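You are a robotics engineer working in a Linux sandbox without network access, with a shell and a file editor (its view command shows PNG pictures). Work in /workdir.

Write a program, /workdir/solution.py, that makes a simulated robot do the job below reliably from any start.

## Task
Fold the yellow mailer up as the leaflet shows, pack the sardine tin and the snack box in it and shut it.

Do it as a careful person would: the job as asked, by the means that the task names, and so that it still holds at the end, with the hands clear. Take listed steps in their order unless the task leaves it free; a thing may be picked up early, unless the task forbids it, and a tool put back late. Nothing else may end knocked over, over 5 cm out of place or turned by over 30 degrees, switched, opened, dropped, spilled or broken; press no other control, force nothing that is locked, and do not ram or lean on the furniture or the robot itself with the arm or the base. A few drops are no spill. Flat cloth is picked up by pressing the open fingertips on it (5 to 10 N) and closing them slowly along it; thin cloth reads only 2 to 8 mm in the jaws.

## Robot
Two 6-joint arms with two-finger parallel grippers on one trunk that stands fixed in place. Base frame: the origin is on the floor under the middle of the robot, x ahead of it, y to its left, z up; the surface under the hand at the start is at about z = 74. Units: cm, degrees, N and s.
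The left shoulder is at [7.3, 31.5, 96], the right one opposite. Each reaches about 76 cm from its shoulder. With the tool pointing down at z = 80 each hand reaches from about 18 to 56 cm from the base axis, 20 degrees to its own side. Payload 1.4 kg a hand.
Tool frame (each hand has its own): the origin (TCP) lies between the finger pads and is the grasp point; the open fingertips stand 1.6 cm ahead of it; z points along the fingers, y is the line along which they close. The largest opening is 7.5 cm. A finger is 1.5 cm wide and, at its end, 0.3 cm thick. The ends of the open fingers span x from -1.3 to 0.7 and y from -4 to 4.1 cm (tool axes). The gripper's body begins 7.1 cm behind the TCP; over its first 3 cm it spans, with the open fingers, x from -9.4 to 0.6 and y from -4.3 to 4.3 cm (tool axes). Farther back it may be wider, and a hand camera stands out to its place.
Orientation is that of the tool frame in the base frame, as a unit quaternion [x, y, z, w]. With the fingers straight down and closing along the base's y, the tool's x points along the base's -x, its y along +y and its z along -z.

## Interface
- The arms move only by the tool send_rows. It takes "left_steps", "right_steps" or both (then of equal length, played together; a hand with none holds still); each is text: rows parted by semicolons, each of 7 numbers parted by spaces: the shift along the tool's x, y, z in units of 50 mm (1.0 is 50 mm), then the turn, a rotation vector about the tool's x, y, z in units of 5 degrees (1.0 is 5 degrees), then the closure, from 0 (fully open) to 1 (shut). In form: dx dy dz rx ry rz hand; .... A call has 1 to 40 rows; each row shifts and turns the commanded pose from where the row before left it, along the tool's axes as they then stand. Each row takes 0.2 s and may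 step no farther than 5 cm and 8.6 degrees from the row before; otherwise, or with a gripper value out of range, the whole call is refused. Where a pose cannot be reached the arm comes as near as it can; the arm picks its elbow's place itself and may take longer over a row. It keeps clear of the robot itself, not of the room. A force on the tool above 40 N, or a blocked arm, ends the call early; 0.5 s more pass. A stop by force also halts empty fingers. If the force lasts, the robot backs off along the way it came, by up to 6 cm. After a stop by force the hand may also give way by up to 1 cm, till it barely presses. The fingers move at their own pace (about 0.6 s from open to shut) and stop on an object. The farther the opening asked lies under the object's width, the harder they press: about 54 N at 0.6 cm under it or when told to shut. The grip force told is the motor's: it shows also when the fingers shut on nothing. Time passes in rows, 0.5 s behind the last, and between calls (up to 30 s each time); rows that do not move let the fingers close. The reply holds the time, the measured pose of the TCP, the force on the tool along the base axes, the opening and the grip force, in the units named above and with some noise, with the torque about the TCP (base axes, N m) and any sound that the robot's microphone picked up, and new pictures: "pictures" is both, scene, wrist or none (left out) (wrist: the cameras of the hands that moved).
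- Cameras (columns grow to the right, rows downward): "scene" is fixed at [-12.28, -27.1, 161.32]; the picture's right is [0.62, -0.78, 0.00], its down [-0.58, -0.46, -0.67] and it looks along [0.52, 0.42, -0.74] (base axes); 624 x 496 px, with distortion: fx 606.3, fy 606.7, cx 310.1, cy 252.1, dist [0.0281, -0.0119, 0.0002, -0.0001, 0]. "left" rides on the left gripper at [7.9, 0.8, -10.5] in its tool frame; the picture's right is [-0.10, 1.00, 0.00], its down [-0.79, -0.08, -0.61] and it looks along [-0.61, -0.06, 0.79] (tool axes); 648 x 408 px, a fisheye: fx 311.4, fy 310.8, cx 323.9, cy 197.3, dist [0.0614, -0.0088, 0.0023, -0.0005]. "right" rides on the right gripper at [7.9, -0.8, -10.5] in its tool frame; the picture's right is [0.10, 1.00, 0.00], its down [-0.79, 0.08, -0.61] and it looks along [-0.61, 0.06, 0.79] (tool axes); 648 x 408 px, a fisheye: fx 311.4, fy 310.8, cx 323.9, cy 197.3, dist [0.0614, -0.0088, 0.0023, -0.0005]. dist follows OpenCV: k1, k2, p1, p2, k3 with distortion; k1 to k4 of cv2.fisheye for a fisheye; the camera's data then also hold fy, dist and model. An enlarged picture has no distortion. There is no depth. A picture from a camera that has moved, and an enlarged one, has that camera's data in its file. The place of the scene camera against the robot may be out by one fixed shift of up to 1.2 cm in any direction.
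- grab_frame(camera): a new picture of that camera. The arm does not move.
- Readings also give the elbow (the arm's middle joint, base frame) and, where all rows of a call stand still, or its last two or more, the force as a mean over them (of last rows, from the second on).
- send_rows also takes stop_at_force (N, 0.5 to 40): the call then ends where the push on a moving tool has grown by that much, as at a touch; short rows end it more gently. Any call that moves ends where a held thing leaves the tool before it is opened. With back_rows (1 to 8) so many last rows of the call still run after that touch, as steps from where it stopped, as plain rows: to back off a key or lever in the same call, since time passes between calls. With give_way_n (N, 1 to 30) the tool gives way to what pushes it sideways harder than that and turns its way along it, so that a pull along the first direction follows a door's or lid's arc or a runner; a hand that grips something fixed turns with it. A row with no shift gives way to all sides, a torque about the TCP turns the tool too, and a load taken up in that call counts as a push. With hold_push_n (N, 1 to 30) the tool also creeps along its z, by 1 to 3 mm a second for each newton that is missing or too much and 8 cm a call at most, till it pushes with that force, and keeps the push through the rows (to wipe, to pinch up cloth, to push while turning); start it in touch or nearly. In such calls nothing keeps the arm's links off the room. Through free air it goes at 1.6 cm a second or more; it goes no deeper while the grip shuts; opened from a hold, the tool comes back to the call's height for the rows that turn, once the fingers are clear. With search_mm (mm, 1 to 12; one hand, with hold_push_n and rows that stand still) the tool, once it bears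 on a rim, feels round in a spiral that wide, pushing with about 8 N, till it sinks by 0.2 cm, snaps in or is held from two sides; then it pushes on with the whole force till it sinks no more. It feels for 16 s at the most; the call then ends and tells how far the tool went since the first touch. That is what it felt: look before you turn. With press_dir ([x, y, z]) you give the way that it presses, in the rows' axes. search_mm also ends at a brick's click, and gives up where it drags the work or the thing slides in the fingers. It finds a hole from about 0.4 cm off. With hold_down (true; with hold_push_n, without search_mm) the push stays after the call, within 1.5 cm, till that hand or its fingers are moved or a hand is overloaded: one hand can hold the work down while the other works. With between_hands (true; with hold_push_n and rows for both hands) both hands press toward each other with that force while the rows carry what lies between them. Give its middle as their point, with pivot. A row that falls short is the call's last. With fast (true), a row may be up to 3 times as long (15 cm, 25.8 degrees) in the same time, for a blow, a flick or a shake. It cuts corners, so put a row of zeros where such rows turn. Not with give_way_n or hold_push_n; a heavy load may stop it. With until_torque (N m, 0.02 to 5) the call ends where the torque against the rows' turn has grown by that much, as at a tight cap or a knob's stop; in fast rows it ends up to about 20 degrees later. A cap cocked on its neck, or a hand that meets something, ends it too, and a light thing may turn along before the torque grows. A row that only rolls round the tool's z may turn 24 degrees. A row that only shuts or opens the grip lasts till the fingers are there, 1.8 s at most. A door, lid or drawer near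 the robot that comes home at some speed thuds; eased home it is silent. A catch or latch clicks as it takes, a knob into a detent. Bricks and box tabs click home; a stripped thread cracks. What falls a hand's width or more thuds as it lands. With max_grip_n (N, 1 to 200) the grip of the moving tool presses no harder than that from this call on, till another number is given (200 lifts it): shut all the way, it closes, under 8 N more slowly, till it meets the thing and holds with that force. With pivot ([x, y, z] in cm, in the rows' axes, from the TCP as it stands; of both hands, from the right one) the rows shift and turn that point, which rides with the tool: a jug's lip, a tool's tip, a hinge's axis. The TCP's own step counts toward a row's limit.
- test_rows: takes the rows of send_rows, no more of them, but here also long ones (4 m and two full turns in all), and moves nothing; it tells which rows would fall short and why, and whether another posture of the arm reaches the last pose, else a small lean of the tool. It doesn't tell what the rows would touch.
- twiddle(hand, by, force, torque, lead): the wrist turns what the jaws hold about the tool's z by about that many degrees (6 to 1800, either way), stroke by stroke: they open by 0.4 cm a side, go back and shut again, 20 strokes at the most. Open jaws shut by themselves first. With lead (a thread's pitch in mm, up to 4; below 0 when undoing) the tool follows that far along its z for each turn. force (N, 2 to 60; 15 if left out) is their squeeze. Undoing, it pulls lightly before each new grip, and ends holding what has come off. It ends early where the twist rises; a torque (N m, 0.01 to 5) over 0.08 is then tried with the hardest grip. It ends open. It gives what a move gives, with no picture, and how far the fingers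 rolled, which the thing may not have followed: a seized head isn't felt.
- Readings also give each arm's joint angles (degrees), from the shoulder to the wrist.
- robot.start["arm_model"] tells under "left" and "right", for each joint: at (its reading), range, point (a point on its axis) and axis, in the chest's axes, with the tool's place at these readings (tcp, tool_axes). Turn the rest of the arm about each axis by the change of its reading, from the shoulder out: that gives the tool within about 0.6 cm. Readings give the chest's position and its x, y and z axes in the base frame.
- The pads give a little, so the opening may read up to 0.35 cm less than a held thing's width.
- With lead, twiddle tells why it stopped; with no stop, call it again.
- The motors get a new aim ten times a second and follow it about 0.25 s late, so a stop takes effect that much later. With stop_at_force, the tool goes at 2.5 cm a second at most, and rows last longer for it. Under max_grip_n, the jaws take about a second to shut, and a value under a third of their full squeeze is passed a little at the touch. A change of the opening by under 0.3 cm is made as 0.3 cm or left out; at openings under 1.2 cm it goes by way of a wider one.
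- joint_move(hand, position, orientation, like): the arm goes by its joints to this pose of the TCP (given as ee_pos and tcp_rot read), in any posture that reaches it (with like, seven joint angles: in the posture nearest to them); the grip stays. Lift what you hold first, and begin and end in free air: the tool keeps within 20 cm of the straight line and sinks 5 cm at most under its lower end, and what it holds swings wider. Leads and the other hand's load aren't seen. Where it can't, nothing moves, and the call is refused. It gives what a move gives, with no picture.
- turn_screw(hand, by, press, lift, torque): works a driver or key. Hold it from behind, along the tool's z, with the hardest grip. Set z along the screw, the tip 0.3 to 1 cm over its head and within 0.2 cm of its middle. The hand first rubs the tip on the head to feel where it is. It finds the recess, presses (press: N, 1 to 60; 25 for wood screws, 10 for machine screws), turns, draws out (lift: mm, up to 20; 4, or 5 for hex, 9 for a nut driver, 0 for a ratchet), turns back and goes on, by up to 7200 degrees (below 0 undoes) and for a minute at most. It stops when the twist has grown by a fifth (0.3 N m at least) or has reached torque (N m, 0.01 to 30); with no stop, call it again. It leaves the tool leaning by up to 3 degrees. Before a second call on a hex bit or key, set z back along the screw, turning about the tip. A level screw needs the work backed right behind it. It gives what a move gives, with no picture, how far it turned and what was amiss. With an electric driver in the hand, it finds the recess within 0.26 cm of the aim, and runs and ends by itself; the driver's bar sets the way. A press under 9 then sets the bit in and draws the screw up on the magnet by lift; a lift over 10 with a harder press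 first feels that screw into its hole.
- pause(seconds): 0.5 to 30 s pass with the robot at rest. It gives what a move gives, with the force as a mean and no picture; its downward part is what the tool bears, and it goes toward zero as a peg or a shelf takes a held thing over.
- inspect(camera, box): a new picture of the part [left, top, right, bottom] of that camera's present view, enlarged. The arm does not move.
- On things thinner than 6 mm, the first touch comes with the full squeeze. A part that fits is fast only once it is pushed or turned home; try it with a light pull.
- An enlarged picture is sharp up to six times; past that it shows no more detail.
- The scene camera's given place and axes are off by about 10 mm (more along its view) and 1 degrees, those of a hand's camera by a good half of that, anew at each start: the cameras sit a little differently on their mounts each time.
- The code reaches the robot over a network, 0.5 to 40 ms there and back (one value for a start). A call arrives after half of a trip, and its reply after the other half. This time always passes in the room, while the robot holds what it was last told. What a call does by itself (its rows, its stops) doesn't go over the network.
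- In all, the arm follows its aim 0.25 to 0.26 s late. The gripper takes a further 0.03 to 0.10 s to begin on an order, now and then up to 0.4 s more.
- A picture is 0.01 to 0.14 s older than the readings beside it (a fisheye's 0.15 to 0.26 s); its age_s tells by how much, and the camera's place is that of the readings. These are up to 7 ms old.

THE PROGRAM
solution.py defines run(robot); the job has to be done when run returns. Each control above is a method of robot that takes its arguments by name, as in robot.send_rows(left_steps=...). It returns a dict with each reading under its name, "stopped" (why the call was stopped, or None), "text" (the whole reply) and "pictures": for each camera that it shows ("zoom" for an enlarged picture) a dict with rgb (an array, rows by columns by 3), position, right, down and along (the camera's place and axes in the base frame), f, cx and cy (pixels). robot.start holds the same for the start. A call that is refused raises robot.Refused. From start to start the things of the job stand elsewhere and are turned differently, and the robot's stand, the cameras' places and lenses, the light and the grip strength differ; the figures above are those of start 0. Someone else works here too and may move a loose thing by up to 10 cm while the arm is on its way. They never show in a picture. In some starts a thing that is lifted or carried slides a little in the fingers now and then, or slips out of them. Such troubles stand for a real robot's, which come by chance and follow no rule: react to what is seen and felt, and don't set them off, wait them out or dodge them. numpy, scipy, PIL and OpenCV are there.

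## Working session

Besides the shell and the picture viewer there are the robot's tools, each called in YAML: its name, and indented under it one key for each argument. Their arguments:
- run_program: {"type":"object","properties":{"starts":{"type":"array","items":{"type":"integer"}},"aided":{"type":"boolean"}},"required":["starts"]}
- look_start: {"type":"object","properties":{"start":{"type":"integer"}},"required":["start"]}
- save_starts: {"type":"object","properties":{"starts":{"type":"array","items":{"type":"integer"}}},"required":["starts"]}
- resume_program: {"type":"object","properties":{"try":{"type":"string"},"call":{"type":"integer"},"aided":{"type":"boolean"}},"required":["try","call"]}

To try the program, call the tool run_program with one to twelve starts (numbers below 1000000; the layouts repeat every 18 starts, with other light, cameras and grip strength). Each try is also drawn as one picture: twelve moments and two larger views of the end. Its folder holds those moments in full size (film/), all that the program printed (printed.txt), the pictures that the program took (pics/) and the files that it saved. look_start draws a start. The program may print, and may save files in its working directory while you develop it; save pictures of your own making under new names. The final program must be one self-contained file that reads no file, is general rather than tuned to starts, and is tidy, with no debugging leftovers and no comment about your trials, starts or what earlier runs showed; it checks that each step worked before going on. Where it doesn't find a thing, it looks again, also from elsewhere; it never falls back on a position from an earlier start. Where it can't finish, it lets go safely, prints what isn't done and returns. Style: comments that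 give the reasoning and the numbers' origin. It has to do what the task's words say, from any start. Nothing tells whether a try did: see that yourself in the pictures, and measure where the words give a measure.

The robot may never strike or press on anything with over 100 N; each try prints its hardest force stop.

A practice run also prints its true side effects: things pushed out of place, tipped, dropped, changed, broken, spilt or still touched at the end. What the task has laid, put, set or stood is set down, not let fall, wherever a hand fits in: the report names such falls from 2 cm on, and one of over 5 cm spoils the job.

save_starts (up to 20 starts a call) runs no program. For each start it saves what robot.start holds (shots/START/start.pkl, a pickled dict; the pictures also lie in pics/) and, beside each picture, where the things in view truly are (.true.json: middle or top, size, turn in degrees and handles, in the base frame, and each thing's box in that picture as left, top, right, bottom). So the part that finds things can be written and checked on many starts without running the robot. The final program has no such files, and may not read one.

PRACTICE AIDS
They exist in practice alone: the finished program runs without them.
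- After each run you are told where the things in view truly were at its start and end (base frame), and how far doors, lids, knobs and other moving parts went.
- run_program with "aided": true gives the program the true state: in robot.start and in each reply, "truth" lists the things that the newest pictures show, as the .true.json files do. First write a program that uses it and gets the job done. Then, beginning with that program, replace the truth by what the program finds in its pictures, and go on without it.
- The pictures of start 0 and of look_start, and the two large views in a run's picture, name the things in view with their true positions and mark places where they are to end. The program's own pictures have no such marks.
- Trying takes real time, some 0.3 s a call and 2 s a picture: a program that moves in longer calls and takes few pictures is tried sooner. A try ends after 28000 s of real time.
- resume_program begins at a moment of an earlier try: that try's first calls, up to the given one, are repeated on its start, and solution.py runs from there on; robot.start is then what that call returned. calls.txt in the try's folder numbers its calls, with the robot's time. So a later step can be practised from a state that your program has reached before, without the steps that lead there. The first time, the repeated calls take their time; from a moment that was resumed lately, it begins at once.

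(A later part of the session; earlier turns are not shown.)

```bash
cd /workdir; cat src/p3_vision.py
```

```text
# ---------------------------------------------------------------- seeing

def camera_pose(picture):
    axes = np.array([picture["right"], picture["down"], picture["along"]]).T
    return pose(picture["position"], Rotation.from_matrix(axes).as_matrix())


# The bench as a map: x and y of its cells, 1 cm each.
MAP_X, MAP_Y = np.arange(-10.0, 96), np.arange(-75.0, 76)


class View:
    """A picture, the pose of its camera, and which of its pixels have which thing's colour."""

    def __init__(self, picture, arm=None):
        self.lens, self.arm = picture, arm
        self.camera, self.q = (arm.camera(), arm.q) if arm else (camera_pose(picture), None)
        self.blank = None       # the flat blank's frame as this camera saw it, and at which of its places
        self.rgb = cv2.GaussianBlur(picture["rgb"].astype(np.float32), (0, 0), 0.7)
        hue, saturation, value = np.moveaxis(cv2.cvtColor(self.rgb, cv2.COLOR_RGB2HSV), -1, 0)
        self.yellow = (hue > 33) & (hue < 68) & (saturation > 0.55) & (value > 40)
        self.green = (hue > 80) & (hue < 175) & (saturation > 0.1) & (saturation < 0.6) & (value > 45)
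        self.blue = ((hue > 200) & (hue < 240) & (value > 70)) * saturation
        self.red = (((hue < 13) | (hue > 340)) & (value > 30)) * saturation
        self.dark = (value < 85) & ~(self.yellow | self.green)          # a hand, mostly

    def project(self, points, camera=None):
        x, y, z = np.moveaxis(apply(inv(self.camera if camera is None else camera), points), -1, 0)
        k, r = self.lens.get("dist", np.zeros(5)), np.hypot(x, y) + 1e-9
        if self.lens.get("model") == "fisheye":
            t = np.arctan2(r, z)
            scale = t * np.polyval([k[3], k[2], k[1], k[0], 1], t * t) / r
        else:
            z = np.maximum(z, 0.7 * r)          # what lies far outside stays outside
            scale = np.polyval([k[1], k[0], 1], (r / z) ** 2) / z
        f = self.lens["f"]
        return np.stack([f * x * scale + self.lens["cx"], self.lens.get("fy", f) * y * scale + self.lens["cy"]], -1)

    def at(self, layer, points):
        """The layer's values where the points show; 0 outside the picture."""
        return self.at_pixels(layer, self.project(points))

    @staticmethod
    def at_pixels(layer, u):
        return map_coordinates(layer.astype(np.float32), [u[..., 1], u[..., 0]], order=1)

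    def from_above(self, layer, z=TABLE, xs=MAP_X, ys=MAP_Y):
        return self.at(layer, np.stack([*np.meshgrid(xs, ys, indexing="ij"), np.full((len(xs), len(ys)), z)], -1))


def footprint(frame, xs=MAP_X, ys=MAP_Y):
    """The cells that the flat blank covers."""
    return panel_at(apply(inv(frame), np.stack([*np.meshgrid(xs, ys, indexing="ij"), np.zeros((len(xs), len(ys)))], -1))) >= 0


def draw_panels():
    """The flat blank at 20 pixels a cm, each panel drawn with its number."""
    image = np.full((1400, 1400), -1, np.int16)
    for number, (*_, outline) in enumerate(PANELS.values()):
        cv2.fillPoly(image, [np.round(np.array(outline)[:, ::-1] * 20 + 700).astype(np.int32)], number)
    return image


def panel_at(points):
    i = np.clip(np.round(points[..., :2] * 20 + 700), 0, 1399).astype(int)
    return PANEL_IMAGE[i[..., 0], i[..., 1]]


def edge_samples():
    """Points every 0.6 cm along all panels' edges: panel's number, point, direction, outward direction."""
    found = []
    for number, (*_, outline) in enumerate(PANELS.values()):
        corners = np.c_[outline, np.zeros(len(outline))]
        sense = np.sign(np.cross(corners, np.roll(corners, -1, 0))[:, 2].sum())
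        for a, b in zip(corners, np.roll(corners, -1, 0)):
            along = (b - a) / length(b - a)
            for t in np.linspace(0, 1, int(length(b - a) / 0.6) + 2)[1:-1]:
                found.append((number, a + t * (b - a), along, sense * np.cross(along, [0, 0, 1])))
    return [np.array(column) for column in zip(*found)]


PANEL_IMAGE = draw_panels()
EDGE_PANEL, EDGE_POINT, EDGE_ALONG, EDGE_OUT = edge_samples()


def find_blank(views, near=None):
    """The flat blank's frame to 1 cm and 2 degrees: its shape is to be yellow, a band round it not."""
    seen = np.clip(sum(v.from_above(1.0 * v.yellow - v.green, TABLE + CARD) for v in views), -1, 1).astype(np.float32)
    cells, best = np.arange(-34.0, 35), (-np.inf,)
    for angle in np.arange(-180, 180, 4) if near is None else heading(near) + np.arange(-30, 31, 3):
        inside = footprint(flat(0, 0, angle), cells, cells).astype(np.float32)
        score = cv2.filter2D(seen, -1, 2 * inside - cv2.dilate(inside, np.ones((7, 7))), borderType=cv2.BORDER_CONSTANT)
        i, j = np.unravel_index(score.argmax(), score.shape)
        best = max(best, (score[i, j] / inside.sum(), MAP_X[i], MAP_Y[j], angle))
    return flat(*best[1:]) if best[0] > 0.4 else None


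class Item:
    """One of the goods. Both are 2 cm high; patch is the size of what has its colour, seen from above."""

    def __init__(self, name, colour, patch, width, grip, coloured_sides):
        self.name, self.colour, self.patch, self.width, self.grip = name, colour, patch, width, grip
        self.coloured_sides, self.frame = coloured_sides, None


def colour_patches(view, colour, z):
    """Outlines, seen from above at the height z, of what has the colour fully or, as under glare, faintly."""
    xs, ys = np.arange(12, 85, 0.15), np.arange(-65, 75, 0.15)
    strength = view.from_above(getattr(view, colour), z, xs, ys)
    for least in (0.33, 0.14):
        mask = cv2.morphologyEx((strength > least).astype(np.uint8), cv2.MORPH_OPEN, np.ones((3, 3)))
        for contour in cv2.findContours(cv2.morphologyEx(mask, cv2.MORPH_CLOSE, np.ones((9, 9))), cv2.RETR_EXTERNAL,
                                        cv2.CHAIN_APPROX_SIMPLE)[0]:
            j, i, columns, rows = cv2.boundingRect(contour)
            if 25 < cv2.contourArea(contour) * 0.15 ** 2 < 200 and (strength[i:i + rows, j:j + columns] > 0.33).mean() > 0.08:
                yield (cv2.convexHull(contour)[:, 0, ::-1] * 0.15 + [xs[0], ys[0]]).astype(np.float32)


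def find_item(view, item, level=0.0, expected=False):
    """The item's frame, with X along it, and by how many cm its size is off; None if it doesn't show whole."""
    eye, z, found = view.camera[:3, 3], TABLE + level + 2, []
    for shape in colour_patches(view, item.colour, z):
        if item.coloured_sides:         # the top is where the outline, laid on the top's and on the foot's level, overlaps
            foot = (eye[:2] + (shape - eye[:2]) * (eye[2] - z + 2) / (eye[2] - z)).astype(np.float32)
            area, shape = cv2.intersectConvexConvex(shape, foot)
            if area < 20:
                continue
        (x, y), (a, b), angle = cv2.minAreaRect(shape)
        frame = flat(x, y, angle if a > b else angle + 90, TABLE + level)
        off = max(abs(max(a, b) - item.patch[0]), abs(min(a, b) - item.patch[1]))
        if expected and length(item.frame[:2, 3] - [x, y]) < 4:
            off /= 2
        else:
            # A can's side may have the same size and colour, but its lid, not the bench, shows behind it.
            around = [[7.2 * np.clip(1.5 * cosd(t), -1, 1), 4 * np.clip(1.5 * sind(t), -1, 1), 2] for t in range(0, 360, 9)]
            usual = view.green | view.yellow | view.dark | (getattr(view, item.colour) > 0.33)
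            off += 5 * (1 - view.at(usual, apply(frame, around)).mean()) + 9 * (length(eye[:2] - [x, y]) > 1.7 * (eye[2] - z))
        if off < 0.8 + 0.012 * length(eye - frame[:3, 3]):
            found.append((off, frame))
    return min(found, key=lambda f: f[0])[::-1] if found else None


def panel_frames(angles):
    placed = fold(angles)
    return np.array([placed[name] for name in PANELS])


def outline(frames, eye):
    """The edge samples that stand against the background as seen from the eye (mailer's frame)."""
    F = frames[EDGE_PANEL]
    along, out = (np.einsum("nij,nj->ni", F[:, :3, :3], v) for v in (EDGE_ALONG, EDGE_OUT))
    ray = np.einsum("nij,nj->ni", F[:, :3, :3], EDGE_POINT) + F[:, :3, 3] - eye
    facing = (ray * F[:, :3, 2]).sum(1) / length(ray)
    flat_points = EDGE_POINT + np.outer(facing < 0, [0, 0, CARD])        # on the face that is seen
    ray += F[:, :3, 2] * flat_points[:, 2:]
    side = np.cross(ray, along)
    side *= (np.sign((side * out).sum(1)) / length(side))[:, None]
    free = np.abs(facing) > 0.2
    for number, frame in enumerate(frames):
        start = apply(inv(frame), eye)
        for offset in (0.35, 0.8):
            d = (ray + offset * side) @ frame[:3, :3]
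            t = (CARD / 2 - start[2]) / (d[:, 2] + 1e-9)
            free &= (t < 0) | (panel_at(start + t[:, None] * d) != number)
    return EDGE_PANEL[free], flat_points[free], side[free]


def mismatches(view, frames, angles):
    """For each frame, the number of pixels that are yellow outside the mailer's model, or neither yellow nor a hand inside it."""
    F = panel_frames(angles)[EDGE_PANEL]
    points = np.einsum("nij,nj->ni", F[:, :3, :3], EDGE_POINT + [0, 0, CARD / 2]) + F[:, :3, 3]
    gain, counts = (~(view.yellow | view.dark)).astype(np.int8) - view.yellow, []
    for frame in frames:
        inside, pixels = np.zeros(gain.shape, np.uint8), np.round(view.project(apply(frame, points))).astype(np.int32)
        for number in range(len(PANELS)):
            cv2.fillPoly(inside, [pixels[EDGE_PANEL == number]], 1)
        counts.append(gain[inside.view(bool)].sum(dtype=int))
    return np.array(counts) + view.yellow.sum()


def scan_angles(view, frame, angles, creases):
    """Tries each crease at every 8 degrees. Where the picture doesn't tell, it keeps its expected angle."""
    for name in creases:
        best = min((angles[name], *range(0, 105, 8)),
                   key=lambda a: mismatches(view, [frame], {**angles, name: a})[0] + 150 * (a != angles[name]))
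        angles = {**angles, name: best}
    return angles


def find_edges(view, pixels, normals, reach):
    """Where, within reach along each normal, the card's yellow ends against something that is no hand."""
    s = np.arange(-reach - 4, reach + 4.01, 0.5)
    line = pixels[:, None] + s[None, :, None] * normals[:, None]
    R, G, B = (map_coordinates(view.rgb[..., c], [line[..., 1], line[..., 0]], order=1, cval=np.nan) for c in range(3))
    yellow = np.minimum(R, G) - B
    inner, outer = np.s_[:, :-16], np.s_[:, 16:]
    drop = np.nan_to_num(yellow[:, 6:-10] - yellow[:, 10:-6]) * (yellow[inner] > 35) * (yellow[outer] < 0.35 * yellow[inner])
    drop *= (G[outer] > 0.45 * G[inner]) | (G[outer] > 1.15 * R[outer])
    k, i = np.clip(drop.argmax(1), 1, drop.shape[1] - 2), np.arange(len(pixels))
    a, b, c = drop[i, k - 1], drop[i, k], drop[i, k + 1]
    found = (b > 14) & (a > 0) & (c > 0) & (b >= a) & (b >= c)
    return pixels + (s[8:-8][k] + 0.25 * (a - c) / np.where(found, a - 2 * b + c - 1e-6, 1))[:, None] * normals, found


# count: how many of the outline's points lie on an edge in the picture; share: of all that are in sight.
Fit = namedtuple("Fit", "frame angles count share")


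def fit_outline(view, frame, angles, spread, loose, reaches):
    """Moves the mailer's frame and its loose creases till its outline lies on the picture's edges.

    spread (x, y, z, three turns) and loose {crease: degrees} tell how far off these may be."""
    x, spread = np.zeros(6 + len(loose)), np.r_[spread, list(loose.values())]

    def model(x):
        return frame @ twist(x[:6]), {**angles, **{name: angles[name] + d for name, d in zip(loose, x[6:])}}

    def show(x, panels, points, shift=0):
        moved, turned = model(x)
        F = panel_frames(turned)[panels]
        return view.project(apply(moved, np.einsum("nij,nj->ni", F[:, :3, :3], points) + F[:, :3, 3] + shift))

    for reach in reaches:
        moved, turned = model(x)
        panels, points, sides = outline(panel_frames(turned), apply(inv(moved), view.camera[:3, 3]))
        pixels = show(x, panels, points)
        normals = show(x, panels, points, 0.05 * sides) - pixels
        normals /= length(normals)[:, None]
        edges, found = find_edges(view, pixels, normals, reach)
        in_sight = np.minimum(*(view.at_pixels(~view.dark, pixels + k * normals) for k in (-4, 5))) > 0.5
        panels, points, edges, normals = panels[found], points[found], edges[found], normals[found]
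        soft = max(0.5, reach / 6)
        for _ in range(4):          # Gauss-Newton; points far off count less
            pixels = show(x, panels, points)
            miss = ((edges - pixels) * normals).sum(1)
            J = np.array([((show(x + 0.01 * e, panels, points) - pixels) * normals).sum(1) / 0.01 for e in np.eye(len(x))]).T
            weight = 1 / (1 + (miss / soft) ** 2) / (3 * soft) ** 2         # neighbouring points err together
            H = J.T @ (J * weight[:, None]) + np.diag(spread ** -2.0)
            x = x + np.linalg.solve(H, J.T @ (weight * miss) - x / spread ** 2)
    count = int((np.abs(miss) < 1.5).sum())
    return Fit(*model(x), count, count / max(1, (in_sight | found).sum()))


def find_fingertips(views, mount, opening):
    """Each open finger's end in the tool frame and in the picture. Of all the pictures only the fingers stay dark."""
    bright, tips = np.percentile([v.rgb[..., 1] for v in views], 75, axis=0).astype(np.float32), []
    for sign in (1, -1):
        point = np.array([0.65, sign * (opening / 2 + 0.1), 1.55])
        u, v = np.round(views[0].project(point, mount)).astype(int)
        patch = cv2.resize(bright[v - 32:v + 40, u - 34:u + 34], None, fx=6, fy=6)
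        blobs = cv2.connectedComponents((patch < (np.percentile(patch[-40:], 15) + np.median(patch[:60])) / 2).astype(np.uint8))[1]
        if blobs[-1].any():
            finger = blobs == np.bincount(blobs[-1][blobs[-1] > 0]).argmax()
            row = np.flatnonzero(finger.any(1))[0]
            column = np.nonzero(finger[row:row + 12])[1].mean()
            tips.append((point, np.array([u - 34 + (column + 0.5) / 6 - 0.5, v - 32 + row / 6 - 0.5])))
    return tips


def calibrate(arms, views, places):
    """Fits both arms to what their cameras saw of the blank, and gives the blank's places more exactly."""
    views = {arm: [view for view in views if view.arm is arm] for arm in arms}
    tips = {arm: find_fingertips(views[arm], arm.mount, 7.5) for arm in arms}
    weights = {view: weight_torques(*chain(arm.sign, view.q)) for arm in arms for view in views[arm]}

    def blanks(x):
        return [frame @ flat(*d, 0) for frame, d in zip(places, x[48:].reshape(-1, 3))]

    def misses(x):
        out, where = [0.1 * x[48:]], blanks(x)
        for arm, fit in zip(arms, x[:48].reshape(2, 24)):
            mount = arm.mount @ twist(fit[6:12])
            for view in views[arm]:
                if view.blank:
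                    D = inv(arm.model(view.q, weights[view], fit)) @ where[view.blank[1]] @ inv(mount @ view.blank[0])
                    out += [D[:3, 3] / 0.06, np.degrees(cv2.Rodrigues(D[:3, :3])[0].ravel()) / 0.15]
            out += [(fit - FIT_MEAN) / FIT_SPREAD] + [(views[arm][0].project(p, mount) - pixel) / 0.5 for p, pixel in tips[arm]]
        return np.concatenate(out)

    best = least_squares(misses, np.concatenate([arm.fit for arm in arms] + [np.zeros(3 * len(places))]),
                         loss="soft_l1", f_scale=3, max_nfev=15)
    calibrate.rms = np.sqrt(np.mean(best.fun ** 2))
    if np.mean(best.fun ** 2) > 4:
        raise Trouble("the views of the blank don't agree")
    for arm, fit in zip(arms, best.x[:48].reshape(2, 24)):
        arm.refit(fit)
        for view in views[arm]:
            view.camera = arm.model(view.q, weights[view], fit) @ arm.mount @ twist(fit[6:12])
    return blanks(best.x)
```

```bash
cd /workdir; cat src/p4_ways.py
```

```text
# ---------------------------------------------------------------- strokes
# All in the mailer's frame and for the left hand; the right hand's are their mirror images.

def across(lean=0.0, pitch=0.0):
    """Jaws closing along X. The wrist leans to the hand's own side and, by pitch, toward the lid."""
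    return rot(y=pitch) @ rot(-lean) @ rot(z=-90) @ DOWN


def along(lean=0.0, pitch=0.0):
    """The same with the jaws closing along Y."""
    return rot(-lean) @ rot(y=pitch) @ DOWN


def slanted(elevation, azimuth=0.0, spin=0.0):
    """Fingers coming in low from the side, the wrist swung toward the front by azimuth."""
    return rot(z=azimuth) @ along(90 - elevation) @ rot(z=-spin)


def finger(gap, side, x=0.1):
    """The inner edge of one finger's end. For across, side 1 is the finger nearer the lid."""
    return [x, side * gap / 2, 1.6]


def rolled(angle):
    """The floor tipped up about the back crease."""
    return about([HALF_X, 0, CARD / 2], rot(y=angle))


def heeled(angle):
    """The mailer tipped about the floor's edge on the hand's own side, which lifts the other side."""
    return about([0, 10.32, 0], rot(-angle))


def overlook(swing, y=0, distance=20):
    """The camera looks at the whole mailer from 30 cm away, from the side and by swing from the front."""
    return way([1, y, 5], rot(z=swing) @ across(28), 7.5, pt=[-2, 0, distance]).but(pt=TIP)


def beside():
    """High beside the mailer: the way from one stroke to the next leads through here."""
    return way([-2, 27, 14], rot(z=30) @ across(30), 3)


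def pinch(pitch, x=-5.4, z=CARD, gap=7.5, press=0):
    """One fingertip on the floor next to the front crease, the other beyond the front wall's edge."""
    return way([x, 3, z], across(0, pitch), gap, [0, 0, -press], finger(gap, 1))


def wall_grip(angle, gap=None, back=0.0):
    """The front wall between the pads. The hand leans to its own side to leave the middle free."""
    return way([-HALF_X, 4.2 + back * sind(42), 2.55 + back * cosd(42)], across(42), gap).moved(
        about([-HALF_X, 0, CARD / 2], rot(y=angle - 90)))


def lid_push(angle, r, y, off, elevation, azimuth):
    """Shut fingers behind the lid, r cm from the back crease."""
    return way(on_panel("back", {"back": angle}, HALF_X + r, y, off), slanted(elevation, azimuth), 0)


# They go in flat under the wing and stand up as the lid comes over; the last column is the
# angle to which the holding hand leans the front wall meanwhile, to keep out of the lid's way.
LID_PUSH = [(50, 15, 9.8, 1.5, 17, 0, 105), (75, 14.3, 8.8, 1, 20, 3, 105), (100, 13, 8, 0.7, 28, 6, 90),
            (115, 12, 7.5, 0.6, 40, 8, 75), (128, 11, 7.5, 0.5, 52, 10, 60), (138, 9.6, 7.5, 0.4, 58, 10, 50),
            (147, 8.5, 7.5, 0.3, 62, 10, 46)]


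def back_ear_push(wall, angle, u, r, off, azimuth):
    """Shut fingers on the back ear, u cm from its crease and r cm above the floor."""
    point = on_panel("left back ear", {"back": wall, "left back ear": angle}, HALF_X + r, 10 + u, off)
    return way(point, slanted(30, azimuth, 10), 0)


def front_ear_push(angle, u, off, azimuth):
    point = on_panel("left front ear", {"front": 90, "left front ear": angle}, -HALF_X - 3, 10 + u, off)
    return way(point, slanted(42, azimuth, -90), 0)


# A crease keeps a little over half of its greatest bend, so the ears go to 160 to stay at 90.
# The back ear is pushed low down, where the push doesn't bend its wall back.
BACK_EAR = [(0, 8, 1.5, 1.8, 2), (0, 4.2, 1.5, 1.8, 2), (30, 4.2, 1.5, 0.8, 10), (60, 4.2, 1.5, 0.6, 18),
            (90, 4.2, 1.4, 0.4, 25), (120, 4.2, 1.4, 0.3, 28), (145, 4.3, 1.4, 0.4, 30), (160, 4.4, 1.4, 0.5, 32)]
FRONT_EAR = [(0, 8, 1.6, 5), (0, 4, 1.6, 5), (30, 4.1, 0.6, 5), (60, 4.2, 0.6, 3), (90, 4.2, 0.6, 0),
             (120, 4.2, 0.5, -3), (145, 4.3, 0.4, -6), (160, 4.4, 0.3, -8)]


def side_push(outer, over, u, off, lean, gap, pitch, x):
    """The leading finger under the inner wall, u cm from its crease; over is the bend of both top creases."""
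    top = min(0.72 * over, 92)
    point = on_panel("left inner", {"left outer": outer, "left top": top, "left inner": over - top}, x, 17.31 + u, off)
    return way(point, along(lean, pitch), gap, [0, 0, -3 * (over > 80)], finger(gap, -1))


# The shut fingers raise the side; then they open, so that the trailing one stays outside the
# outer wall while the leading one draws the inner wall over and down.
SIDE_PUSH = [(20, 0, 4.4, 1.5, 55, 0, -22, 1), (40, 0, 4.5, 0.7, 55, 0, -28, 1.5), (65, 0, 4.6, 0.3, 52, 0, -38, 2.2),
             (92, 0, 4.6, 0.1, 46, 3, -45, 2.5), (90, 35, 4.6, 0.1, 40, 6, -45, 2.5), (90, 65, 4.6, 0, 32, 7, -45, 2.5),
             (90, 90, 4.6, 0, 25, 7.2, -45, 2.5), (90, 112, 4.7, 0, 18, 6.5, -45, 2.5),
             (90, 135, 4.9, 0, 10, 5, -45, 2.5), (90, 152, 5.2, 0, 3, 3.8, -45, 2.5)]


def side_catch(y):
    """For a side that has been bent before: the trailing finger raises the outer wall, the other passes over."""
    return way([2.5, y, 3.8], along(52, -45), 7.5, pt=finger(7.5, 1))


def side_grip(gap, z, y=9.9, press=0, pt=TIP):
    """The jaws astride the doubled side wall, so low that the palm lies just over its top."""
    return way([2.5, y, z], along(0, -45), gap).but(force=[0, 0, -press], pt=pt)


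PALM = [0.6, 0, -7.1]


def wing_push(angle, u, off, gap, lid=0, push=0):
    """The finger nearer the front leads the wing round; the lid gives way by the angle lid meanwhile."""
    point = on_panel("left wing", {"back": 88.5, "lid": lid, "left wing": angle}, LID_CREASE + 5.2, 9.21 + u, off)
    return way(point, across(72), gap, [-push * cosd(angle), -push * sind(angle), 0], finger(gap, -1))


WING_PUSH = [(0, 8, 1.6, 5), (0, 4, 1.6, 5), (20, 4.2, 0.3, 6, 13, 4), (45, 4.2, 0.3, 7, 16, 4), (70, 4.2, 0.3, 7.5, 11, 4),
             (95, 4.1, 0.3, 7.5, 3, 4), (120, 4, 0.2, 6.2, 0, 4), (145, 4, 0.1, 4.2, 0, 4)]


def wing_pinch(gap):
    """The wing and the lid between the pads."""
    return way([6.3, 5.2, 11.6], across(72), gap)


def backstop(push=0.0):
    """Shut fingers behind the back wall, so that the mailer can't slide away from the lid's hand."""
    return way([6.9, 1.2, 3.1], slanted(20), 0, [-push, 0, 0])


def lid_angles(lid, tuck=0):
    return {"back": 89.5, "lid": lid, "tuck": tuck}


def tuck_grip(angle, gap=None, back=0.0):
    """The tuck flap of the upright lid between the pads, turned to the angle."""
    lying = way([TUCK_CREASE + 3.3 + back * sind(35), 5.3 + back * cosd(35), CARD / 2], rot(y=90) @ across(55) @ rot(z=180), gap)
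    return lying.moved(fold(lid_angles(0, angle))["tuck"])


HINGE = np.array([6.2, 0, 6.44])        # a point of the lid's crease


def on_tuck(lid, tuck, u=3.8, off=0.0):
    return on_panel("tuck", lid_angles(lid, tuck), TUCK_CREASE + u, -3, off)


def tuck_push(lid, tuck, pitch, gap, off=0.0):
    """The front fingertip alone on the tuck flap."""
    return way(on_tuck(lid, tuck, off=off), across(25, pitch), gap, pt=finger(gap, -1, 0.6))


def tuck_force(lid, tuck):
    """Most of the force that both creases (up to 0.22 N m each) ask of that fingertip."""
    normal = np.interp(tuck, [41, 80, 110], [0, 16, 22]) / 3.8
    lengthwise = (np.interp(lid, [0, 20, 70], [0, 16, 22]) - normal * (3.8 + 11.92 * cosd(tuck))) / (11.92 * sind(tuck))
    return 0.75 * rot(y=-lid - tuck) @ [-normal, 0, lengthwise]


# The lid gives way while the flap bends; along these pairs of angles the fingertip doesn't slide.
# The rear finger keeps off the lid so far: it would squeeze a blunt corner out of the jaws.
TUCK_PUSH = [(10, 45, -26, 7.5), (20, 50, -23, 7.5), (29, 56, -20, 7.5), (35, 66, -17, 7.5), (39, 80, -15, 7.2),
             (42, 94, -14, 6.8), (44, 106, -13, 6.4)]


def corner_pinch(lid, tuck):
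    """The front fingertip on the tuck flap and the rear one on the lid."""
    d = on_panel("lid", lid_angles(lid, tuck), TUCK_CREASE - 4.5, -3) - on_tuck(lid, tuck)
    return way(on_tuck(lid, tuck), across(25, -np.degrees(np.arctan2(d[2], d[0]))), length(d), [1.5, 0, -2], finger(length(d), -1, 0.6))


def edge_push(lid, off=0.0, back=0.0):
    """The rear finger's pad on the lid's edge, with the tuck flap between the jaws."""
    return way(on_panel("lid", lid_angles(lid), TUCK_CREASE, -3, off), across(25, -47), 7.5, pt=[0.1, 3.75, back]).but(pt=[0.1, 3.75, 0])


def edge_lift(lid, tuck, ahead=0.0, above=0.0):
    """The front finger's pad under the end of the tuck flap."""
    return way(on_tuck(lid, tuck, 5.76) + [-ahead, 0, above], across(25, -45), 7.5, pt=[0.1, -3.75, -0.2])


def lid_drive(lid, x, z, gap, press):
    """The front fingertip waits at the rim while the hand pitches, so that the rear one takes the lid down."""
    height = CARD / 2 - (x - HALF_X) * cosd(lid - 0.5) - (z - 6.44) * sind(lid - 0.5)
    pitch = np.degrees(np.arccos(np.clip(height / gap, -1, 1))) - lid
    return way([x, -3, z], across(25, pitch), gap, [0, 0, -press], finger(gap, -1, 0.6))


DRIVE = [(75, -5.6, 7, 6, 2), (81, -6.2, 6.9, 6.3, 3), (85, -6.8, 6.6, 7.2, 3), (89, -7, 6.3, 7.5, 3)]


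def lid_press(press, z=6.6):
    """Both fingertips on the shut lid, near its front edge."""
    return way([-3.5, 0, z], across(15), 2, [0, 0, -press])
```

```bash
cd /workdir; sed -n 1,400p src/p5_job.py
```

```text
# ---------------------------------------------------------------- the job

# Views of the blank that tell most about the arms: the tool's lean away from the shoulder, its
# lean to the outside, its roll, and the distance from the TCP to the blank.
FIRST_VIEWS = [(-10, 0, 0, 17), (-10, -20, -50, 15), (-25, 30, 50, 15), (-25, 0, 100, 15)]
SECOND_VIEWS = [(-10, -20, -100, 15), (-25, 0, -100, 15), (-10, 30, -50, 15), (-30, 50, 60, 20), (-40, 30, 100, 15),
                (-10, 0, 100, 15)]
LOOKOUTS = {38: 40, 20: 40, 56: 40, 67: 29}         # y: x of a hand that looks over the bench; it sees best 7 cm farther in
CARRY = 4.2         # cm over the bench: an item hangs up to 1 cm lower, and has to pass over the other one
# The hand's outermost points: the camera, the fingers' sloping backs, their outer sides and their ends.
HAND_CORNERS = np.array([[x, sign * y, z] for x, y, z in ((9.8, 1.5, -10.5), (9.8, 1.5, -13.5), (-9.4, 5, -5), (-4.6, 5, -2.7),
                                                          (0.7, 6.2, -5), (0, 4, 1.6)) for sign in (1, -1)])


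class Job(Rig):

    def __init__(self, robot):
        super().__init__(robot)
        self.box = None                                 # the mailer's frame
        self.angles = dict.fromkeys(PANELS, 0.0)        # its creases
        self.holder = self.offset = None                # the arm that holds the front wall, and how exactly
        self.backstop = None                            # the path by which a hand went behind the mailer
        self.locked = False                             # from then on the front wall stands by itself
        self.items = [Item("sardine tin", "blue", (9.9, 5.1), 5.6, 25, False), Item("snack box", "red", (11.5, 5.2), 5.2, 9, True)]
        self.free = self.room = None                    # where the bench is bare, and how far that reaches
        self.views, self.places = [], []                # pictures of the flat blank, and where it lay for them

    # ---- moving in the mailer's frame

    def other(self, arm):
        return self.right if arm is self.left else self.left

    def placed(self, plan):
        return {arm: [(w if arm.sign > 0 else w.mirrored()).moved(self.box) for w in (ways if isinstance(ways, list) else [ways])]
                for arm, ways in plan.items()}

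    def go(self, arm, ways, **options):
        return self.move(self.placed({arm: ways}), **options)

    def reach(self, arm, ways, **options):
        return self.settle(self.placed({arm: ways}), **options)

    def travel(self, arm, ways):
        self.fly(arm, self.placed({arm: ways})[arm])

    def wait(self, seconds):
        self.call("pause", seconds=seconds)

    def where(self, arm, point=TIP):
        """A point of the tool in the mailer's frame."""
        return apply(inv(self.box) @ arm.true(), point)

    def rest(self, *arms):
        """High and to its own side, out of the other arm's way."""
        for arm in arms:
            w = way([30, 38 * arm.sign, TABLE + 20], rot(z=-30 * arm.sign) @ DOWN, 7.5)
            if length(arm.aim.point - w.point) > 0.5:
                self.fly(arm, w)

    # ---- looking

    def look(self, arm):
        self.move({arm: arm.aim}, still=2)          # the picture is a quarter of a second old
        lag = inv(arm.command) @ arm.read
        if length(lag[:3, 3]) > 0.8 or length(rotvec(lag)) > 2:         # too much for free air: a row was left out
            arm.rest_here(arm.aim.gap)
        return View(self.call("grab_frame", camera=arm.name)["pictures"][arm.name], arm)

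    def look_from_scene(self):
        return View(self.call("grab_frame", camera="scene")["pictures"]["scene"])

    def viewpoint(self, arm, target, lean, aside, roll, distance):
        toward = np.degrees(np.arctan2(target[1] - 30 * arm.sign, target[0] - 6))
        R = rot(z=toward) @ rot(y=lean) @ rot(-aside * arm.sign) @ rot(z=roll * arm.sign) @ DOWN
        return way(target, R, 7.5, pt=[-4, 0, distance]).but(pt=TIP)

    def look_out(self, y):
        arm = self.left if y > 0 else self.right
        w = way([LOOKOUTS[abs(y)], abs(y), TABLE + 25], rot(z=0.55 * abs(y)) @ across(8, -10), 7.5)
        self.rest(self.other(arm))
        self.fly(arm, w if y > 0 else w.mirrored())
        return self.look(arm)

    def search(self):
        self.views, self.places = [self.look_from_scene()] + [self.look(arm) for arm in self.arms], []
        self.views += [self.look_out(38), self.look_out(-38)]
        self.rest(self.right)
        self.views.append(self.look_from_scene())
        self.box = find_blank(self.views)
        if self.box is None:
            raise Trouble("the mailer is not to be seen")

    def survey(self, viewpoints):
        """Both cameras look at the flat blank from several sides, to learn where the hands truly are."""
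        views = []
        for arm in self.arms:
            for viewpoint in viewpoints:
                targets = [self.box[:3, 3] * (1 - t) + t * np.array([38, 5 * arm.sign, TABLE]) for t in (0, 0.4, 0.8)]
                ways = [w for w in (self.viewpoint(arm, p + [2, 0, 0], *viewpoint) for p in targets) if arm.margin(w) > 6]
                if not ways:
                    continue
                self.fly(arm, ways[0])
                view = self.look(arm)
                views.append(view)
                fit = fit_outline(view, self.box, {}, [3, 3, 3, 6, 6, 6], {}, (48, 24, 12, 6, 3))
                if fit.count >= 90:
                    view.blank = inv(view.camera) @ fit.frame, len(self.places)
            if sum(bool(view.blank) for view in views if view.arm is arm) < len(viewpoints) / 2:
                raise Trouble("the blank doesn't show well enough")
            self.rest(arm)
        self.places = calibrate(self.arms, self.views + views, self.places + [self.box])
        self.views += views
        self.box = self.places[-1]

    def measure(self, view, loose):
        """Fits the mailer's model to the picture; if that fails from how it should be, then from other places and bends."""
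        def fit_from(frame, angles):
            spread = [2, 2, 0.1, 0.3, 0.3, 5]
            frame = fit_outline(view, frame, angles, spread, loose, (32, 16, 8)).frame
            return fit_outline(view, frame, scan_angles(view, frame, angles, loose), spread, loose, (16, 8, 4))

        fit, shifts = fit_from(self.box, self.angles), range(-12, 13, 3)
        around = [self.box @ flat(*change, 0) for change in product(shifts, shifts, range(-60, 61, 15))]
        for bend, enough in [({}, 0.6)] + [({name: a}, 0.5) for name in list(loose)[:1] for a in (5, 30, 55, 85)]:
            if fit.share < enough:
                angles = {**self.angles, **bend}
                likely = np.argsort(mismatches(view, around, angles))[:3]
                fit = max([fit] + [fit_from(around[i], angles) for i in likely], key=lambda f: f.count)
        self.fit = fit
        if fit.count < 50 or fit.share < 0.4:
            return False
        self.box, self.angles = flat(*fit.frame[:2, 3], heading(fit.frame)), fit.angles
        return True

    def locate(self, arm, *creases, y=0):
        """Looks at the mailer (at its side, with y), and corrects its frame and the angles of these creases."""
        swing = np.interp(self.box[0, 3], [31, 39], [5, 35])
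        for w in (overlook(swing, y), overlook(swing - 12, y + 3, 23)):
            self.fly(arm, (w if arm.sign > 0 else w.mirrored()).moved(pose(self.box[:3, 3])))
            view = self.look(arm)
            if self.measure(view, dict.fromkeys(creases, 6)):
                if self.holder:
                    self.note_grip()
                return view
        raise Trouble("the mailer is not where it should be")

    def require(self, crease, least):
        if self.angles[crease] < least:
            raise Trouble(f"the {crease} crease is bent by only {self.angles[crease]:.0f} degrees")

    # ---- holding and moving the mailer

    def farthest(self, turn):
        """The greatest x at which the flat blank, so turned, keeps 1.5 cm off what stands behind it."""
        return self.room["far"] - 1.5 - (EDGE_POINT @ rot(z=turn)[0]).max()

    def drag(self, x, y, turn):
        """A fingertip of each hand presses on a side wall of the flat blank, and together they slide it."""
        def touch(frame, arm, z=CARD, press=0):
            w = way([0, 0, z], rot(z=20) @ across(25), 0, [0, 0, -press], [0.65, 0, 1.6])
            return (w if arm.sign > 0 else w.mirrored()).moved(pose(apply(frame, [3, 13.5 * arm.sign, 0])))

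        for arm in self.arms:
            self.fly(arm, touch(self.box, arm, 9))
        self.settle({arm: touch(self.box, arm, 1) for arm in self.arms})
        self.move({arm: touch(self.box, arm, press=9) for arm in self.arms}, step=0.2, still=1)
        legs = 1 + int(max(abs(turn - heading(self.box)) / 8, length(self.box[:2, 3] - [x, y]) / 3))
        extra = {arm: np.zeros(3) for arm in self.arms}
        for x, y, turn in np.linspace([*self.box[:2, 3], heading(self.box)], [x, y, turn], legs + 1)[1:]:
            self.box = flat(min(x, self.farthest(turn)), y, turn)
            plan = {arm: touch(self.box, arm, press=9) for arm in self.arms}
            # Each hand pulls against the bench's friction, some 0.55 of its push, and harder when it lags.
            for arm, w in plan.items():
                extra[arm][:2] = np.clip(extra[arm] + 0.7 * (arm.aim.point - apply(arm.true(), w.pt)), -3, 3)[:2]
                ahead = w.point - arm.aim.point
                w.force += 5 * ahead / max(0.5, length(ahead)) + extra[arm]
            self.move(plan, step=0.8)
        self.move({arm: touch(self.box, arm, press=2) for arm in self.arms}, still=1)
        self.move({arm: touch(self.box, arm, 9) for arm in self.arms})
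        self.rest(*self.arms)

    def bring(self, x, y, turn):
        """Drags the blank till it lies there; the fingers may slip on it."""
        goal = min(x, self.farthest(turn)), y
        for _ in range(5):
            self.locate(self.right, "front")
            self.rest(self.right)
            if length(self.box[:2, 3] - goal) < 1.8 and abs(heading(self.box) - turn) < 7:
                return
            self.drag(*goal, turn)
        raise Trouble("the blank doesn't follow the fingers")

    def implied(self):
        """The mailer's frame as the holding hand's pose implies it."""
        grip = wall_grip(self.angles["front"]) if self.holder.sign > 0 else wall_grip(self.angles["front"]).mirrored()
        frame, crease = self.holder.true() @ inv(grip.T), [-HALF_X, grip.point[1], CARD / 2]
        turn = np.degrees(np.arctan2(-frame[0, 1], frame[1, 1]))
        return flat(*(apply(frame, crease) - rot(z=turn) @ crease)[:2], turn)

    def note_grip(self):
        self.offset = inv(self.box) @ self.implied()

    def follow(self):
        self.box = self.implied() @ inv(self.offset)

    def held(self, angle=90, motion=np.eye(4)):
        """The holding hand's way for the front wall at this angle and the mailer so moved."""
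        self.angles["front"] = angle
        return wall_grip(angle).moved(motion @ (self.offset if self.holder.sign > 0 else MIRROR @ self.offset @ MIRROR))

    def take_hold(self, arm):
        gap = 3 if self.angles["front"] > 85 else 5.8
        angle = min(90, self.angles["front"] + 15)
        over = wall_grip(angle, gap).moved(about([-HALF_X, 0, 0], rot(y=angle - 90)) @ pose([0, 0, 6]) @ about([-HALF_X, 0, 0], rot(y=90 - angle)))
        self.travel(arm, [over.moved(pose([0, 3, 6])), over])
        self.reach(arm, wall_grip(angle, gap), step=2)
        self.jaws(arm, 0)
        if not 0.1 < arm.opening < 0.5:
            raise Trouble("the front wall is not between the fingers")
        self.holder, self.angles["front"] = arm, angle
        self.note_grip()

    def let_go(self):
        arm = self.holder
        self.reach(arm, self.held())
        self.follow()
        self.jaws(arm, 2.8)
        self.holder = None
        self.go(arm, wall_grip(90, back=12))

    def carry(self, x, y, turn, angle=90):
        lifted = self.held(angle, pose([0, 0, 0.4]))
        self.go(self.holder, lifted)
        self.box = flat(x, y, turn)
        self.go(self.holder, lifted, step=1, turn=2)
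        self.reach(self.holder, self.held(angle))
        self.follow()

    def work_place(self, arm):
        """The mailer's y at which the arm has room to come in low from its side."""
        return np.clip(self.room["left"] - 42, -12, -2) if arm is self.left else np.clip(self.room["right"] + 39, 2, 8)

    def hold_for(self, arm, x, y=None, turn=None, angle=90):
        """The other hand holds the mailer where this one can work on it."""
        if self.holder is arm:
            self.let_go()
            self.travel(arm, beside())
        if self.holder is None:
            self.locate(self.other(arm), *[] if self.locked else ["front"])
            self.take_hold(self.other(arm))
        self.carry(x, self.work_place(arm) if y is None else y, -2 * arm.sign if turn is None else turn, angle)

    # ---- folding

    def raise_front_wall(self):
        """A flat wall can't be got under. So the jaws span it from crease to edge and tip it up, a little more each time."""
        arm = self.left
        for _ in range(10):
            self.locate(self.right, "front")
            self.rest(self.right)
            if self.angles["front"] > 52:
                return
            tip = 28 if self.angles["front"] < 5 else 48
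            self.travel(arm, pinch(-4.5, z=9))
            self.reach(arm, pinch(-4.5, z=1))
            self.go(arm, pinch(-4.5, press=25), step=0.1)
            self.jaws(arm, 2, 12)
            gap = arm.opening
            x = self.where(arm, pinch(0, gap=gap).pt)[0]
            self.go(arm, pinch(tip, x, gap=gap, press=25 - tip / 5).but(gap=2), turn=3)
            self.wait(4)
            self.angles["front"] = 0.55 * self.angles["front"] + (12 if tip < 40 else 24 if gap > 5.5 else 48)
            self.go(arm, [pinch(0, x, press=10), pinch(0, z=0.8)], max_grip_n=200)
            self.travel(arm, pinch(0, z=9))
            self.rest(arm)
        raise Trouble("the front wall stays down")

    def break_back_crease(self):
        """One hand pins the back wall while the other tips the floor up; laid down again, the lid stands off the bench."""
        arm = self.right
        if self.holder:
            self.carry(min(38.5, self.farthest(-2)), -2, -2)
        else:
            self.bring(38.5, -2, -2)
            self.take_hold(self.left)
            self.reach(self.left, self.held())
        self.locate(arm, "back")
        pin = way([9.7, 6.5, CARD], across(25), 0)
        self.travel(arm, [beside(), pin.moved(pose([0, 6, 10]))])
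        self.reach(arm, pin.moved(pose([0, 0, 1])))
        self.go(arm, pin.but(force=[0, 0, -16]), step=0.15)
        # The front wall leans outward meanwhile, which keeps its hand off the other one.
        ways = [self.held(wall, rolled(floor)) for floor, wall in ((12, 78), (25, 66), (40, 56), (55, 48), (70, 44))]
        self.go(self.holder, ways, step=1.5, turn=3)
        self.wait(8)
        self.go(self.holder, ways[3:1:-1], step=1.5, turn=3)
        self.go(arm, [pin, pin.moved(pose([-1, 13, 11]))])
        self.go(self.holder, ways[1::-1], step=1.5, turn=3)
        self.reach(self.holder, self.held())
        self.follow()
        self.angles["back"] = 28
        self.locate(arm, "back")
        self.require("back", 18)

    def raise_back_wall(self):
        """The lid is pushed over to 145 degrees and kept there, so that the back wall stays nearly upright."""
        arm = self.right
        self.hold_for(arm, 41, turn=-15, angle=100)
        self.locate(arm, "back")
        start = self.angles["back"] + 2
        entry = [lid_push(start, 15, y, 2.2, 16, 0) for y in (17.5, 10.5)]
        self.travel(arm, [beside(), entry[0].moved(pose([-3, 3, 6]))])
        self.reach(arm, entry[0])
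        self.go(arm, entry[1], step=1.5)
        rows = [row for row in LID_PUSH if row[0] > start + 10]
        last = lid_push(149, 8.3, 7.5, 0, 62, 10).but(force=[-1.5, 0, -3])
        self.move(self.placed({arm: [lid_push(*row[:6]) for row in rows] + [last],
                               self.holder: [self.held(row[6]) for row in rows]}), step=1.5, turn=4)
        self.wait(20)
        rows = LID_PUSH[-2:0:-1]
        self.move(self.placed({arm: [lid_push(*row[:6]) for row in rows],
                               self.holder: [self.held(min(90, row[6])) for row in rows]}), step=2)
        self.go(arm, lid_push(75, 14.3, 20, 1, 20, 3))
        self.reach(self.holder, self.held())
        self.follow()
        self.angles["back"] = 80
        self.travel(arm, beside())
        self.locate(arm, "back")
        self.require("back", 73)

    def fold_ears(self, arm):
        self.hold_for(arm, 39)
        self.locate(arm, "back")
        self.travel(arm, [beside(), way([-8, 19, 6], slanted(42, 5, -90), 0)])
        ways = [front_ear_push(*row) for row in FRONT_EAR]
        self.reach(arm, ways[0])
        self.go(arm, ways[1:], step=1.5, still=12)
        self.go(arm, ways[-2:3:-1] + [way([-1, 14, 5], slanted(42, 0, -90))], step=2)
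        self.angles[arm.name + " front ear"] = 88
        self.follow()
        self.travel(arm, [way([-1, 20, 9], slanted(42, 0, -60)), way([9, 22, 7], slanted(30, 2, 10))])
        ways = [back_ear_push(self.angles["back"], *row) for row in BACK_EAR]
        self.reach(arm, ways[0])
        self.go(arm, ways[1:], step=1.5, still=12)
        self.go(arm, ways[-2:3:-1] + [way([0, 14, 4], slanted(30, 20, 10)), way([2, 19, 5], slanted(28, 8, 5))], step=2)
        self.angles[arm.name + " back ear"] = 88
        self.follow()
        self.travel(arm, beside())
        ears = arm.name + " front ear", arm.name + " back ear"
        self.locate(arm, "back", *ears, y=7)
        for ear in ears:
            self.require(ear, 62)

    def straighten_back_wall(self, arm):
        """An ear can't be rolled in while its wall leans by more than 8 degrees."""
        ways = [way([x, y, 3.5], slanted(24), 0) for x, y in ((9.5, 18), (9.5, 8.5), (6.5, 8.5))]
        self.travel(arm, [beside(), way([9.5, 19, 7], slanted(32), 0)])
        self.go(arm, ways[:2])
        self.go(arm, ways[2].but(force=[-3, 0, 0]), step=0.5)
        self.wait(5)
        self.go(arm, ways[1::-1])
        self.angles["back"] = 84
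        self.follow()

    def roll_side(self, arm):
        creases = [f"{arm.name} {name}" for name in ("outer", "inner", "top")]
        if self.angles[creases[0]]:         # an earlier attempt may have left it bent
            self.hold_for(arm, 39)
            self.locate(arm, "back", *creases, y=7)
        if self.angles["back"] < 86:
            self.straighten_back_wall(arm)
        else:
            self.travel(arm, beside())
        if self.angles[creases[0]] > 75:            # it stands doubled, with its tabs on the floor
            self.travel(arm, side_grip(3.2, 9).moved(pose([-2.5, 0, 0])))
        else:
            self.draw_side_over(arm, self.angles[creases[1]] + self.angles[creases[2]] > 55)
        self.angles.update(zip(creases, (48, 55, 35)))          # as it springs back unless it is locked
        self.reach(arm, side_grip(3.2, 1.2, 9.3, press=3), step=0.7, within=0.5, tries=2)
        self.lock_side(arm)
        self.locked, self.clicks = True, 0
        self.jaws(arm, 3)
        self.go(arm, side_grip(3, 9).moved(pose([-2.5, 0, 0])))
        self.angles.update({f"{arm.name} {name}": 90 for name in ("front ear", "back ear", "outer", "top", "inner")}, back=88.5)
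        self.reach(self.holder, self.held())
        self.follow()
        self.travel(arm, beside())

    def draw_side_over(self, arm, bent):
        """A flat side is first lifted off the bench by heeling the mailer, so that the fingers get under it."""
        ways = [side_push(*row) for row in SIDE_PUSH]
        if bent:
            ways = [side_catch(y) for y in (22, 10.8)] + ways[6:]
            self.travel(arm, ways[0])
        else:
            self.travel(arm, way([1, 27, 6], along(58, -22), 0))
            self.go(self.holder, self.held(90, heeled(10)), step=1, turn=2)
            self.reach(arm, way([1, 26, 1.2], along(58, -22)))
```

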